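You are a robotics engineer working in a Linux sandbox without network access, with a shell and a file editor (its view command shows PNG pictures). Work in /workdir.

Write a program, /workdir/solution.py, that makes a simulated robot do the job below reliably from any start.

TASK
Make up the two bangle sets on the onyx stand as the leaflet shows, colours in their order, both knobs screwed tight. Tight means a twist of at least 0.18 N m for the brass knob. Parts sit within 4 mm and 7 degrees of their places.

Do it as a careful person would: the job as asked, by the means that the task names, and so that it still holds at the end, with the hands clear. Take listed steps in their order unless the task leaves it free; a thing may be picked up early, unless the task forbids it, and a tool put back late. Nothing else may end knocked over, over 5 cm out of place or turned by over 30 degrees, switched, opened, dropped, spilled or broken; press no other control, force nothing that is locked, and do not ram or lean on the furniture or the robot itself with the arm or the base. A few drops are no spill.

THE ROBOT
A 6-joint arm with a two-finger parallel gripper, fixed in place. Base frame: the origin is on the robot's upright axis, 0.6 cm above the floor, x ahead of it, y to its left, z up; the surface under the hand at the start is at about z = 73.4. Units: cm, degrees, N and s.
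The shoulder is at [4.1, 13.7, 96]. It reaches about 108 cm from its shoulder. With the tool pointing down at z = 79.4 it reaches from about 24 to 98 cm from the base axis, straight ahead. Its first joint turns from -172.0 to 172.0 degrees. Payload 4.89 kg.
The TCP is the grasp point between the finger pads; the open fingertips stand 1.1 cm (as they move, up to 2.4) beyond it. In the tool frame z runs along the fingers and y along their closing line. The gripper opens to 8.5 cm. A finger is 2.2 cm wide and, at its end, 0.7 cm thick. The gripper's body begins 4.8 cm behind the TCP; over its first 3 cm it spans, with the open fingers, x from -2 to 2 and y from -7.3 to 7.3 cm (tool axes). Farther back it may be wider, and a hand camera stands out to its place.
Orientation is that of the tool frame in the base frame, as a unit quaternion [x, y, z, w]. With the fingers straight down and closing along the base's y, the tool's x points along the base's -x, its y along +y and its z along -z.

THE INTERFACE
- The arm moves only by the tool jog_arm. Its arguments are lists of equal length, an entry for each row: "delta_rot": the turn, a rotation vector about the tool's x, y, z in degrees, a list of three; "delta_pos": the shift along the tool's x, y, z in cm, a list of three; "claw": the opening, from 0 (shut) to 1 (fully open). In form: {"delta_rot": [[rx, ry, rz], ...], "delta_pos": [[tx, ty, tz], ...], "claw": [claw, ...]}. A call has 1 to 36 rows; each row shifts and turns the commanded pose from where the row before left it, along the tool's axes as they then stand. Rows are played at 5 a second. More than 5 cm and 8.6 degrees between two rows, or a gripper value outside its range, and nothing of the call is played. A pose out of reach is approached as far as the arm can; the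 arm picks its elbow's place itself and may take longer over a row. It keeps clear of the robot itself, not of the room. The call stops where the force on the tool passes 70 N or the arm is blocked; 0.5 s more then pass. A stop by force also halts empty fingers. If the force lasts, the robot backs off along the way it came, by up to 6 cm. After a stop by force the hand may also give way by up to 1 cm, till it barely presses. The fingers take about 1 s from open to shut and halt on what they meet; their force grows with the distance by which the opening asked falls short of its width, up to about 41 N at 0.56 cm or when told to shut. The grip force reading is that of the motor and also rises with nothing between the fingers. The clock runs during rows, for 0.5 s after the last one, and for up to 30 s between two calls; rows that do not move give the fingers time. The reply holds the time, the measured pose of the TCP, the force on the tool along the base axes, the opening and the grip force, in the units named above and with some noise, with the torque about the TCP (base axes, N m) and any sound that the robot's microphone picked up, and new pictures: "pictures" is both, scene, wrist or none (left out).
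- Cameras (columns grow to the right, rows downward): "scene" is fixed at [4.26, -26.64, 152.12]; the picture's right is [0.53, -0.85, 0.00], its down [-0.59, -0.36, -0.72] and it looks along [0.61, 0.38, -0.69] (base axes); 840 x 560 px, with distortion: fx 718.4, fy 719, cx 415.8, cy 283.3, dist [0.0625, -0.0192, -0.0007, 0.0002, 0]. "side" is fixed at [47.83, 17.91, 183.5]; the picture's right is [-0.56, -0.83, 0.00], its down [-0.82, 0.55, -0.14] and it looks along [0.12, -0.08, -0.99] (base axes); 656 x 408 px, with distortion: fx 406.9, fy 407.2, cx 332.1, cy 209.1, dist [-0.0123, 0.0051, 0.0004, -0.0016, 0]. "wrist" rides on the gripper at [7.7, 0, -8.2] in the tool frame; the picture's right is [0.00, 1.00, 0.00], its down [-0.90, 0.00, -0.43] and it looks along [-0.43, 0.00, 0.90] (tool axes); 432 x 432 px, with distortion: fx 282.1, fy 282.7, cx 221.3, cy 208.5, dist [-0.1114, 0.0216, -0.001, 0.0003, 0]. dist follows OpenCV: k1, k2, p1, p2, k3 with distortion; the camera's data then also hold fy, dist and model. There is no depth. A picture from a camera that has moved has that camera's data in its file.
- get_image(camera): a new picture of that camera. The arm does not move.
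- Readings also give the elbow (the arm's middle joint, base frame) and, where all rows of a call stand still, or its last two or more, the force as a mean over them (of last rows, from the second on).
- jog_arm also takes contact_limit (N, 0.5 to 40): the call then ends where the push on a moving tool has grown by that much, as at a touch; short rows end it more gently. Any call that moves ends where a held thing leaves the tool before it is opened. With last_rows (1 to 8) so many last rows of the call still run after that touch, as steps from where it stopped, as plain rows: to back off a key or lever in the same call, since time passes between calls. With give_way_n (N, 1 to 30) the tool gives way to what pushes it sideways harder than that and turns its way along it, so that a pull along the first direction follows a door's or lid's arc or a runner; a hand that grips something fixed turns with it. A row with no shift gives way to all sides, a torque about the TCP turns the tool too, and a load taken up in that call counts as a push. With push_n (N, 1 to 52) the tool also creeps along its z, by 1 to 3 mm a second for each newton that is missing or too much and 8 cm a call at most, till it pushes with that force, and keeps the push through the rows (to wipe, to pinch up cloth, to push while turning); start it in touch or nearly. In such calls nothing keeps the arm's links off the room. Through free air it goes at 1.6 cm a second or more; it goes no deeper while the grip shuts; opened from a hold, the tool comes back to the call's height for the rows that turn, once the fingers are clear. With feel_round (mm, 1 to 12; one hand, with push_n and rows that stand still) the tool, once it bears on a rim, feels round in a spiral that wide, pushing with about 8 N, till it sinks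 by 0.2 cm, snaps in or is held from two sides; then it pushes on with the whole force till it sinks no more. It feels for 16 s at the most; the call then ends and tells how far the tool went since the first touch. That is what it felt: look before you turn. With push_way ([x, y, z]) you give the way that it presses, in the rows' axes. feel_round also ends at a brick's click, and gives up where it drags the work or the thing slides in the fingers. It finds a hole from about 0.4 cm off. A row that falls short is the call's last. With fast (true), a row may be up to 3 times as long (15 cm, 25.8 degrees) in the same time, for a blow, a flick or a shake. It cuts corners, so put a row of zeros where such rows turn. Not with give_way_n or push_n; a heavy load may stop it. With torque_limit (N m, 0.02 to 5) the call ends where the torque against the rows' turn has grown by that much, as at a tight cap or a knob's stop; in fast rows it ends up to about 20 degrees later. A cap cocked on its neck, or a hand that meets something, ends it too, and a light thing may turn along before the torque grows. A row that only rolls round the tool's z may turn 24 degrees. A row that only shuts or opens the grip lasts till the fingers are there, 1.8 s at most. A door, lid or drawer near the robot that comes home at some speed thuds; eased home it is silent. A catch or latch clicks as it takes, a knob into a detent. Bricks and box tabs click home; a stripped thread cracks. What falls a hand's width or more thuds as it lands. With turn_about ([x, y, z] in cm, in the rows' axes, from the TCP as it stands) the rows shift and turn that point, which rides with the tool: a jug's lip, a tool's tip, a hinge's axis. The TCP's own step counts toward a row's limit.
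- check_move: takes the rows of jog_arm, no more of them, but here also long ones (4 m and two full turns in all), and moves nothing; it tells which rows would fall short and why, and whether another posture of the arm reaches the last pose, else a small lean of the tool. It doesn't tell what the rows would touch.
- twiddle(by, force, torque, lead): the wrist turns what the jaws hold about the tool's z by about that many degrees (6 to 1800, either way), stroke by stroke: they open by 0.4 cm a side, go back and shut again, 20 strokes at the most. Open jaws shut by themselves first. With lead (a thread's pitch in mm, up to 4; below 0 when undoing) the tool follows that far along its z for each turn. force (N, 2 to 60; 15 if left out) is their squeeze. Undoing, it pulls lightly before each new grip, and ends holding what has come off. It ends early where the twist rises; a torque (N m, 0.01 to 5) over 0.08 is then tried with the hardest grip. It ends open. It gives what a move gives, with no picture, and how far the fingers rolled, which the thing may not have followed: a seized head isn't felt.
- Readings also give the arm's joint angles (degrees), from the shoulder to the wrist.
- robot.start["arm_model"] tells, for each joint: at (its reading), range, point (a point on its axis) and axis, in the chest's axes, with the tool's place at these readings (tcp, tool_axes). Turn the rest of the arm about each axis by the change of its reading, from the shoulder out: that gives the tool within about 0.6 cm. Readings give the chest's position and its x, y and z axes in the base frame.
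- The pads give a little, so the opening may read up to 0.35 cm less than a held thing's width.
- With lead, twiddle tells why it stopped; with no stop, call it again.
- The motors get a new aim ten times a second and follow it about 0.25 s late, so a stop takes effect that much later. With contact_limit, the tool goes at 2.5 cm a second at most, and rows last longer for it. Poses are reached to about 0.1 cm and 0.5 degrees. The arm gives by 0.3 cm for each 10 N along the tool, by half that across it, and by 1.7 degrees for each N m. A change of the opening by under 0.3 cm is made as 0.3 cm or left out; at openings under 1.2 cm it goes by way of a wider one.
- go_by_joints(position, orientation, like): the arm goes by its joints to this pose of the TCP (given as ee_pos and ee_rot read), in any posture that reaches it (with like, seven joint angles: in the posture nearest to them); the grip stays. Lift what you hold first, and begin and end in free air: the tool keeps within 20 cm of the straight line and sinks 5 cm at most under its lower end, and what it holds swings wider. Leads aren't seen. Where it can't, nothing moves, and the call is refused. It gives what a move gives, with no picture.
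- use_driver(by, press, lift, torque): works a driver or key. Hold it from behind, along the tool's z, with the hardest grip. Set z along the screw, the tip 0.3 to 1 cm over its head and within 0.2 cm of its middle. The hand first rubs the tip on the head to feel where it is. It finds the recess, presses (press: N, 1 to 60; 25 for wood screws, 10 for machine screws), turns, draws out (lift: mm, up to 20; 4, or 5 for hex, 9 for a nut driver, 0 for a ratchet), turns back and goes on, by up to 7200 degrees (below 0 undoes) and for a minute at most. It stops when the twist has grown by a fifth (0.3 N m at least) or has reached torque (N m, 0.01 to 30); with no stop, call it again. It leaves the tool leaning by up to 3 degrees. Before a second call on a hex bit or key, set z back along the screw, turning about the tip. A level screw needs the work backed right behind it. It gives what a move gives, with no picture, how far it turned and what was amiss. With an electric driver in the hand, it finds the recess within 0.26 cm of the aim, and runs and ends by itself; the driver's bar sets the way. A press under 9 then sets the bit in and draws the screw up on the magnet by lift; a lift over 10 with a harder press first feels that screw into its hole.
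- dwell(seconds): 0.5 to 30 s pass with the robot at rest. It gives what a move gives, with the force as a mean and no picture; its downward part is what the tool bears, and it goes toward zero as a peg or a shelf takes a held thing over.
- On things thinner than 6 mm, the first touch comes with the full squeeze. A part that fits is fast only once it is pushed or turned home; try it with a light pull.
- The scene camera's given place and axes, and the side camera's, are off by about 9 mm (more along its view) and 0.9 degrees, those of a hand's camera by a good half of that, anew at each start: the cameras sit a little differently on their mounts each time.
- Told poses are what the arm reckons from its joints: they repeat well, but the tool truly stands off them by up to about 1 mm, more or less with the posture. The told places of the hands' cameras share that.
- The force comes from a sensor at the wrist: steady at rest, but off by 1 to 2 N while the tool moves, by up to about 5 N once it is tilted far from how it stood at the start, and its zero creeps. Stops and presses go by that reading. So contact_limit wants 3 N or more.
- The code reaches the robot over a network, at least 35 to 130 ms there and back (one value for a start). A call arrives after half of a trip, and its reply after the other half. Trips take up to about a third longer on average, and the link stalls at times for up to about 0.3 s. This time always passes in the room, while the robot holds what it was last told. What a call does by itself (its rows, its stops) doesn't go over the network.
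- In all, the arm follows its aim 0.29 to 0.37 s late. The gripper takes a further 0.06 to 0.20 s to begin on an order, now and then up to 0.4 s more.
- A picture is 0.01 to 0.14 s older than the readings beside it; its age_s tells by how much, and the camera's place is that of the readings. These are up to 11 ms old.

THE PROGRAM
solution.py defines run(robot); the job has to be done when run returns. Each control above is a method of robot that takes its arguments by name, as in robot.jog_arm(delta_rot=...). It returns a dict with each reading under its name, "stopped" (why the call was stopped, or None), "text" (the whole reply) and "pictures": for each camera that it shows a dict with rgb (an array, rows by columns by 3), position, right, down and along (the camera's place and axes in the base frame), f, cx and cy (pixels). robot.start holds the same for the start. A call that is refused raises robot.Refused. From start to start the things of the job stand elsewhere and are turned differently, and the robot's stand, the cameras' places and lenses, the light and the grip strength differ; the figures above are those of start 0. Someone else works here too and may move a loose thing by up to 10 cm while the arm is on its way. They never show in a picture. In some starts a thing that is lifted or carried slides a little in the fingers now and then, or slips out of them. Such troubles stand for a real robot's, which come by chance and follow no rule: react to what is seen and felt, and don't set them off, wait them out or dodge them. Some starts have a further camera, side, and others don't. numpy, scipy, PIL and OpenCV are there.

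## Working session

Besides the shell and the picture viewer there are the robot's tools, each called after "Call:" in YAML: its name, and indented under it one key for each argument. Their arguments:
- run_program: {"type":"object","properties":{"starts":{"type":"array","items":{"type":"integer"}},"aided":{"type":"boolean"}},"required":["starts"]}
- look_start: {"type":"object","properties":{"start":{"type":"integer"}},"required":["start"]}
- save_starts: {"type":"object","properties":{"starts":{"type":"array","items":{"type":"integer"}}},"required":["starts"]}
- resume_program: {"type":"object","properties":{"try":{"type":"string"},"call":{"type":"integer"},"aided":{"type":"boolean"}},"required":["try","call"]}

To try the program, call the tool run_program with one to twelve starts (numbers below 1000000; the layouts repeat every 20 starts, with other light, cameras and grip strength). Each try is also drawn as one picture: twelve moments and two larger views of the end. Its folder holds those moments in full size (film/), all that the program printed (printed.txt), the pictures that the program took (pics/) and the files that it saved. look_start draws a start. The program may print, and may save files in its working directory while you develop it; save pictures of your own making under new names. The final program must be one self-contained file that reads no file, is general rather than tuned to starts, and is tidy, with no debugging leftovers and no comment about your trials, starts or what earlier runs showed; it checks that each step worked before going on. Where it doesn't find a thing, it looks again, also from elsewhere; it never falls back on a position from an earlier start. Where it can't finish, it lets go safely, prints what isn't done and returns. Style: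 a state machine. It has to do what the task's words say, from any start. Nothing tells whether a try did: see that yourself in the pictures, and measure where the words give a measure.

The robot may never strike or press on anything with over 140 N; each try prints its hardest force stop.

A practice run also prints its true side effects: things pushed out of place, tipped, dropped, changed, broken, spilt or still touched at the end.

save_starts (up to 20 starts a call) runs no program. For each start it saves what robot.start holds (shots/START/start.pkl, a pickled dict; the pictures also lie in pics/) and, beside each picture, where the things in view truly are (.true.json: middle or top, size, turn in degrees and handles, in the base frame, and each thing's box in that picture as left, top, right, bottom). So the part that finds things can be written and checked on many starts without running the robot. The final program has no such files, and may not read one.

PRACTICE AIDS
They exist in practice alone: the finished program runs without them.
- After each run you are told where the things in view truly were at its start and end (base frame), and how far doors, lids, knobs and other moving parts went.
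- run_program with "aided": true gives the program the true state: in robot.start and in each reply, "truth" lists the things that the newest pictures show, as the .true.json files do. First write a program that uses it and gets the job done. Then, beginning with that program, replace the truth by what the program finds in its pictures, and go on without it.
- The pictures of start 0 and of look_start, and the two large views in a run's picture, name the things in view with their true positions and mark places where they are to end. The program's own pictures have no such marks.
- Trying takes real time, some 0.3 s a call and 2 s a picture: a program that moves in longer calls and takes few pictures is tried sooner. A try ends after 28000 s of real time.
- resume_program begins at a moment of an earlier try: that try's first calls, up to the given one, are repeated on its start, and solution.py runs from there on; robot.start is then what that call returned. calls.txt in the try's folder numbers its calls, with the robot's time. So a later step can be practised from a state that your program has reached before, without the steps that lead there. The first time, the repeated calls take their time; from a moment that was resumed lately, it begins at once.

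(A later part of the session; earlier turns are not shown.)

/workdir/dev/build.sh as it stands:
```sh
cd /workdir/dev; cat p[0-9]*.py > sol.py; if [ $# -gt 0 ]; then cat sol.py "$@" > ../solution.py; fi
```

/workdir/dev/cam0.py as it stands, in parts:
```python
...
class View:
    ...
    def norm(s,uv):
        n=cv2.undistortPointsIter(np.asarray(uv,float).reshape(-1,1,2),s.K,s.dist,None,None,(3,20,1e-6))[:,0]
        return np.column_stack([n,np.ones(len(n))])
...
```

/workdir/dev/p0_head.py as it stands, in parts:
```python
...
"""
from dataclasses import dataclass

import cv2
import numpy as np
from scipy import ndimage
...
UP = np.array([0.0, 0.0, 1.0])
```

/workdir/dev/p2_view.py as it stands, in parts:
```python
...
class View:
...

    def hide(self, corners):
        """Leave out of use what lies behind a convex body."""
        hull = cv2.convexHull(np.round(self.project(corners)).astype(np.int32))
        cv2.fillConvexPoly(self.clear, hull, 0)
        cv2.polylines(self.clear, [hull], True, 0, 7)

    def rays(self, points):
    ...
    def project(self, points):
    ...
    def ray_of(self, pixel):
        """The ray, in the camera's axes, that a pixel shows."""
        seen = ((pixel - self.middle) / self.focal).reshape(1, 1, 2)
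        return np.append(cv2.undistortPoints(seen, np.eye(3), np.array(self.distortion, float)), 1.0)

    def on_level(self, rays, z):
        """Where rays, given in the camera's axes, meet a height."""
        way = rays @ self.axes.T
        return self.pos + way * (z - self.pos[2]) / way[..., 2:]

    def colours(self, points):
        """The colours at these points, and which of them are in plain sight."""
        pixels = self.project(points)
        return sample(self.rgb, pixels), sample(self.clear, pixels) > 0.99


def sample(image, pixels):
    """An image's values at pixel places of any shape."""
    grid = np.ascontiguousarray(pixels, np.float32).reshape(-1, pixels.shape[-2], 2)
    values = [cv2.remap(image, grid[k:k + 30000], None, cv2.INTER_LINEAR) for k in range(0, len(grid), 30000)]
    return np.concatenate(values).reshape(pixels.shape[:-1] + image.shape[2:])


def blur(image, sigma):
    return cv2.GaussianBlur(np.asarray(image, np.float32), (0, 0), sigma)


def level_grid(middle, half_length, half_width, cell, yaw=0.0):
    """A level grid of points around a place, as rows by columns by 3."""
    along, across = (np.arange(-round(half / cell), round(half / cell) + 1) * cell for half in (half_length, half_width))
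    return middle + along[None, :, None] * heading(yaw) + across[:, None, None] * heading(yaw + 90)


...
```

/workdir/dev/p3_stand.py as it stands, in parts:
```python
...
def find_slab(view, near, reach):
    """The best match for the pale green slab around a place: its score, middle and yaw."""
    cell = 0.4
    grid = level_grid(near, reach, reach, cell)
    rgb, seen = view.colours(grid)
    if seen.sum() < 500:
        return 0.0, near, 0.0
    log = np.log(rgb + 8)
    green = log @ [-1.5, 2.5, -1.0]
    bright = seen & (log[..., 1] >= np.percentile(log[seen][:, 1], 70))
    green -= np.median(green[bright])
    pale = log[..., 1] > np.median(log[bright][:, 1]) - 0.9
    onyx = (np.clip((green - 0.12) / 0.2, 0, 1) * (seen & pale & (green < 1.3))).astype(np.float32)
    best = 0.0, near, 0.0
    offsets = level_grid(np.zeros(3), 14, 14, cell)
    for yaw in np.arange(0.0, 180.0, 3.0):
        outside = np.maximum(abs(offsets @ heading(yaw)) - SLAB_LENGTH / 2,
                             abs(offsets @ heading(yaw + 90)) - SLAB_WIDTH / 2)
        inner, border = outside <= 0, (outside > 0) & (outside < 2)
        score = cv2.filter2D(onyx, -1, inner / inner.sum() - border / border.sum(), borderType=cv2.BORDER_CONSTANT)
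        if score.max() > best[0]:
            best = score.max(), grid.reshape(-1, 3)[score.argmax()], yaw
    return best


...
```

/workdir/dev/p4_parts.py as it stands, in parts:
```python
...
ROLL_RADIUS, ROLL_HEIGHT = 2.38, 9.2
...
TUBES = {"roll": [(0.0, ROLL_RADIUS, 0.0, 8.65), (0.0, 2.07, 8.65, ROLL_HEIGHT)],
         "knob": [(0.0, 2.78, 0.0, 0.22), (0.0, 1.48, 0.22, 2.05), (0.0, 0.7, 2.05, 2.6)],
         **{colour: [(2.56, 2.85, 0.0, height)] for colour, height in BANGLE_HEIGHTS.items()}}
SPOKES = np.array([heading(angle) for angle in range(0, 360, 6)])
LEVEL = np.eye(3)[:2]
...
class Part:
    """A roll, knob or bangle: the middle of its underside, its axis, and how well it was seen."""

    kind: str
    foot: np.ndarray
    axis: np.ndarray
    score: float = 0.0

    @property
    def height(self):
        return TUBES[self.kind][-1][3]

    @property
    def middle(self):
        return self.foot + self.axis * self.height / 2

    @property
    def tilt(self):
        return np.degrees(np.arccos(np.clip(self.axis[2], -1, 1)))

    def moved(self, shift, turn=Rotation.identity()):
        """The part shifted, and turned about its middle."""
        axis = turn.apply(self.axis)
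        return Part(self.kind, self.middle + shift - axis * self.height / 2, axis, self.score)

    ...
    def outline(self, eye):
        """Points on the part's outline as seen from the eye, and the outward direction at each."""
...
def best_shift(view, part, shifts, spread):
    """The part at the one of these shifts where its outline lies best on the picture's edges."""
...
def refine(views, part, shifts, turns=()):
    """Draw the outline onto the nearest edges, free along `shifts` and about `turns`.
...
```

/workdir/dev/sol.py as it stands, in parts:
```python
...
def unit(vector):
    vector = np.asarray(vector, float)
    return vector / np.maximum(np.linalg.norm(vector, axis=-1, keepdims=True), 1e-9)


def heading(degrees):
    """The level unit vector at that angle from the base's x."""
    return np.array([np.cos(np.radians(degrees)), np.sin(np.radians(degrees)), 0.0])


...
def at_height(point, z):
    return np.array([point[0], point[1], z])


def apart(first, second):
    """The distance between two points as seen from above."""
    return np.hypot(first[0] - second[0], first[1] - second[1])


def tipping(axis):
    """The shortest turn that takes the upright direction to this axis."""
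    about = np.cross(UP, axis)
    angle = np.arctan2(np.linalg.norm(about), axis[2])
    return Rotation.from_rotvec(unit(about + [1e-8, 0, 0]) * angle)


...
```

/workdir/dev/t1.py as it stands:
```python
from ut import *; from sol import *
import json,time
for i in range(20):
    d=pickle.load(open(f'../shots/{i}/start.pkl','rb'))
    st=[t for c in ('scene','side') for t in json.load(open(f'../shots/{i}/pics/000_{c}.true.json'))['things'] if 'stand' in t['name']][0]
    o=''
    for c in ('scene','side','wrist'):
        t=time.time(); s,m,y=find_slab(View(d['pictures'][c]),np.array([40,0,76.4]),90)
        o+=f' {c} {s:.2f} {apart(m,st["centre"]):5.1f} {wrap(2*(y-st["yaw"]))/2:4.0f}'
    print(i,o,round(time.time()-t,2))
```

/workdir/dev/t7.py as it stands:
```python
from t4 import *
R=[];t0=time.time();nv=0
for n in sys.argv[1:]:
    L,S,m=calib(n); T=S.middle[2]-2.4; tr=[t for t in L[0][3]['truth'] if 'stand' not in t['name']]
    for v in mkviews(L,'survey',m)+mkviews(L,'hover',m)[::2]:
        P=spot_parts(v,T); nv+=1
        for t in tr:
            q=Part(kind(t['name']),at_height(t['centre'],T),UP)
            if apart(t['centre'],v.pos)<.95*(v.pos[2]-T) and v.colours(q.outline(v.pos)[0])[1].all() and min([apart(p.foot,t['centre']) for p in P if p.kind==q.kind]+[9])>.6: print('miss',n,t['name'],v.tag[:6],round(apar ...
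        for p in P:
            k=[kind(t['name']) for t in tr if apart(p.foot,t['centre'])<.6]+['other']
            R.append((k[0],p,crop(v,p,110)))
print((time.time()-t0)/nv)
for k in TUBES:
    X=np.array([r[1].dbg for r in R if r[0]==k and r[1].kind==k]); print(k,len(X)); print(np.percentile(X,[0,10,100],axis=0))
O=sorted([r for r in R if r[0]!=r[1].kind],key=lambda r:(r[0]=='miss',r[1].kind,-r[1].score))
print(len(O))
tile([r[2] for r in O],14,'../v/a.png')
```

```bash
cd /workdir/dev && python - <<'EOF'
s=open('p0_head.py').read()
s=s.replace("from dataclasses import dataclass\n","from dataclasses import dataclass\nfrom enum import Enum, auto\nfrom functools import cached_property\n")
open('p0_head.py','w').write(s)

s=open('p2_view.py').read()
s=s.replace('''    def hide(self, corners):
        """Leave out of use what lies behind a convex body."""
        hull = cv2.convexHull(np.round(self.project(corners)).astype(np.int32))
        cv2.fillConvexPoly(self.clear, hull, 0)
        cv2.polylines(self.clear, [hull], True, 0, 7)
''','''    def paint(self, mask, corners, value, margin):
        """Set a mask's pixels where a convex body appears, and for so many pixels round it."""
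        hull = cv2.convexHull(np.round(self.project(corners)).astype(np.int32))
        cv2.fillConvexPoly(mask, hull, value)
        cv2.polylines(mask, [hull], True, value, 2 * margin + 1)

    def hide(self, corners):
        """Leave out of use what lies behind a convex body."""
        self.paint(self.clear, corners, 0, 3)

    @cached_property
    def plain(self):
        """A mask of the wide stretches without any edge, such as the bare table."""
        log = np.log(self.rgb + 20)
        detail = blur(np.linalg.norm(blur(log, 1.2) - blur(log, 2.6), axis=-1), 1.6)
        busy = ndimage.binary_opening(detail > 0.01 + 1.5 * np.percentile(detail, 20), iterations=2)
        labels, _ = ndimage.label(~busy)
        return np.float32(~busy & (np.bincount(labels.ravel())[labels] > 3000))
''')
open('p2_view.py','w').write(s)

s=open('p3_stand.py').read()
s=s.replace('''    onyx = (np.clip((green - 0.12) / 0.2, 0, 1) * (seen & pale & (green < 1.3))).astype(np.float32)
''','''    veined = 1 - 0.6 * sample(view.plain, view.project(grid))
    onyx = np.float32(np.clip((green - 0.12) / 0.2, 0, 1) * (seen & pale & (green < 1.3)) * veined)
''')
open('p3_stand.py','w').write(s)
EOF
cat > p5_spot.py <<'EOF'


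# ----------------------------------------------------------- finding parts

# Colours against the table, as log red over green and log green over blue.
CHROMA = np.array([[1.0, 0.0], [-1.0, 1.0], [0.0, -1.0]])
TINTS = {"gold": (0.33, 0.8), "red": (0.95, 0.03), "white": (0.03, 0.06),
         "blue": (-0.2, -0.7), "pink": (0.55, -0.28), "green": (-0.7, 0.45)}


def level_shifts(reach, cell):
    return level_grid(np.zeros(3), reach, reach, cell).reshape(-1, 3)


def round_things(view, z):
    """Places at which the picture's edges run round a circle about as wide as a bangle."""
    cell, reach = 0.25, 1.1 * (view.pos[2] - z)
    grid = level_grid(at_height(view.pos, z + 0.7), reach, reach, cell)
    rgb, seen = view.colours(grid)
    down, right = np.gradient(blur(np.log(rgb + 20), 0.7), axis=(0, 1))
    edges = np.sum((right + 1j * down) ** 2, axis=-1)
    edges *= ndimage.binary_erosion(seen, iterations=2) / (abs(edges) + 0.004)
    offsets = level_grid(np.zeros(3), 3.4, 3.4, cell) @ [1, 1j, 0]
    band = abs(abs(offsets) - 2.75) < 0.5
    kernel = band * np.exp(2j * np.angle(offsets)) / band.sum()
    score = sum(cv2.filter2D(np.float32(half(edges)), -1, np.float32(half(kernel))) for half in (np.real, np.imag))
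    places = grid[(score == ndimage.maximum_filter(score, 13)) & (score > 0.3)]
    return [at_height(place, z) for place in places if view.colours(place + 3.0 * SPOKES)[1].mean() > 0.8]


def dark_things(view, z):
    """For each dark patch of the picture, the ways in which it might be a roll."""
    rgb = blur(view.rgb, 1.0)
    dark = (rgb[..., 0] < 0.45 * np.percentile(rgb[..., 0], 90)) & (rgb[..., 2] > 0.6 * rgb[..., 0]) & (view.clear > 0)
    pixels_per_cm = view.focal[0] / (view.pos[2] - z)
    labels, count = ndimage.label(ndimage.distance_transform_edt(blur(dark, 2.0) > 0.5) > 1.1 * pixels_per_cm)
    for label in range(1, count + 1):
        ray = view.ray_of(np.argwhere(labels == label).mean(axis=0)[::-1])
        upright = [Part("roll", at_height(view.on_level(ray, z + share * ROLL_HEIGHT), z), UP) for share in (0.5, 0.85)]
        lying = [Part("roll", view.on_level(ray, z + ROLL_RADIUS) - heading(yaw) * ROLL_HEIGHT / 2, heading(yaw))
                 for yaw in range(0, 180, 12)]
        if apart(upright[0].foot, view.pos) < 1.2 * (view.pos[2] - z):
            yield upright + lying


def log_colours(view, points):
    rgb, seen = view.colours(points)
    return np.log(rgb[seen if seen.any() else ~seen] + 8)


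def nearest_tint(logs):
    """The bangle colour that is most like the stronger half of these log colours."""
    chroma = logs @ CHROMA
    strength = np.linalg.norm(chroma, axis=1)
    tint = np.median(chroma[strength >= np.median(strength)], axis=0)
    return min(TINTS, key=lambda colour: np.linalg.norm(tint - TINTS[colour]))


def ground_round(view, part):
    """Points just beyond a part's outline, on what lies behind it."""
    spokes = tipping(unit(view.pos - part.middle)).apply(SPOKES)
    extent = ((part.corners - part.middle) @ spokes.T).max(axis=0)
    return part.middle + (extent[:, None] + 1.6) * spokes


def kind_by_colour(view, part):
    """What the colours at a part's place say that it is; None for none of the parts."""
    spokes = tipping(part.axis).apply(SPOKES)
    table = np.median(log_colours(view, ground_round(view, part)), axis=0)
    core = np.median(log_colours(view, part.middle + np.concatenate([0.5 * spokes, 1.1 * spokes])), axis=0) - table
    red, yellow = core @ CHROMA
    if part.kind == "roll":
        return "roll" if core.mean() < -0.6 and abs(red) < 0.25 and yellow < 0.2 else None
    if part.kind == "knob":
        return "knob" if yellow > 0.45 and 0.1 < red < 0.6 else None
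    if core.mean() < -0.7 or np.hypot(red, yellow) > 0.4:
        return None
    rim = np.concatenate([part.foot + 2.7 * spokes + share * part.height * part.axis for share in (0.65, 0.9)])
    return nearest_tint(log_colours(view, rim) - table)


def convincing(view, part):
    """Whether a fitted outline is mostly in sight and lies on enough edges to be the part."""
    least = {"knob": 0.82, "roll": 0.55, "white": 0.45}.get(part.kind, 0.55)
    return part.score > least and view.colours(part.outline(view.pos)[0])[1].mean() > 0.7


def spot_parts(view, z):
    """The parts that a view shows on a surface at this height."""
    guesses = [[Part(kind, place, UP)] for place in round_things(view, z) for kind in ("red", "knob")]
    found = []
    for choices in guesses + list(dark_things(view, z)):
        reach = 1.8 if choices[0].kind == "roll" else 0.75
        part = max((best_shift(view, guess, level_shifts(reach, reach / 6), reach / 7) for guess in choices),
                   key=lambda guess: guess.score)
        kind = kind_by_colour(view, part)
        if kind and sample(view.plain, view.project(ground_round(view, part))).mean() > 0.25:
            found.append(refine([view], Part(kind, part.foot, part.axis), LEVEL, [UP]))
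    return [part for part in found if convincing(view, part)]
EOF
python - <<'EOF'
s=open('/workdir/dev/p4_parts.py').read()
s=s.replace('''    def moved(self''','''    @property
    def corners(self):
        """Points whose hull holds the part."""
        spokes = tipping(self.axis).apply(SPOKES[::3])
        return np.concatenate([self.foot + outer * spokes + z * self.axis
                               for _, outer, low, high in TUBES[self.kind] for z in (low, high)])

    def moved(self''')
open('/workdir/dev/p4_parts.py','w').write(s)
EOF
sed -i 's/r\[1\].dbg/r[1].score/; s/; print(k,len(X)); print(np/; print(k,len(X),np/' t7.py
sh build.sh; python t7.py 008_start1 008_start3 008_start6 008_start7; python t1.py | cut -c1-72
```

```text
miss 008_start3 green stone bangle survey 8
miss 008_start6 gold stone bangle survey 1
0.2812335259384579
roll 45 [0.8  0.86 1.  ]
knob 21 [0.96 1.   1.  ]
gold 32 [0.65 0.83 1.  ]
red 41 [0.66 0.84 1.  ]
white 37 [0.5  0.54 0.97]
blue 38 [0.68 0.81 1.  ]
pink 38 [0.55 0.78 0.99]
green 39 [0.7  0.76 1.  ]
25
0  scene 0.74   2.5   -2 side 0.87   0.3   -2 wrist 0.67   1.0   -2 0.54
1  scene 0.69   2.8    2 side 0.80   0.4    2 wrist 0.56   1.0   -4 0.54
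2  scene 0.67   0.8   -1 side 0.84   1.9   -1 wrist 0.59   2.2   -4 0.52
3  scene 0.72   1.6    1 side 0.87   0.8    1 wrist 0.70   1.2    4 0.54
4  scene 0.65  72.4   39 side 0.84   0.7    0 wrist 0.69   0.7    0 0.52
5  scene 0.58   4.7    0 side 0.88   1.0    0 wrist 0.07  56.8   57 0.52
6  scene 0.51   2.2   -1 side 0.83   1.9   -1 wrist 0.18  54.2   59 0.52
7  scene 0.84   0.7   -1 side 0.87   1.1    2 wrist 0.71   0.5   -1 0.52
8  scene 0.67   1.9   -1 side 0.88   0.8   -1 wrist 0.19  53.3   29 0.54
9  scene 0.71   1.2    2 side 0.81   0.8   -1 wrist 0.54   7.2   68 0.54
10  scene 0.68   2.5    1 side 0.58   1.4   -2 wrist 0.74   1.2    1 0.5
11  scene 0.84   4.5   -1 side 0.84   0.6   -1 wrist 0.67   1.3   -1 0.5
12  scene 0.76   0.9    2 side 0.57   1.6   -4 wrist 0.87   0.4   -1 0.4
13  scene 0.69   1.3    3 side 0.69   2.2    0 wrist 0.85   0.8    0 0.4
14  scene 0.77   2.1    1 side 0.88   0.8   -2 wrist 0.39   1.2   79 0.5
15  scene 0.75   3.4    5 side 0.85   1.0   -1 wrist 0.24   9.6   86 0.5
16  scene 0.79   0.2   -1 side 0.16  21.0   62 wrist 0.87   0.2   -1 0.4
17  scene 0.76   1.2    0 side 0.89   1.3    0 wrist 0.20  57.2  -84 0.5
18  scene 0.61   2.3   -6 side 0.89   1.0    0 wrist 0.17  54.0  -51 0.5
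19  scene 0.78   1.5   -4 side 0.89   0.5   -1 wrist 0.32  11.8  -76 0.5
```

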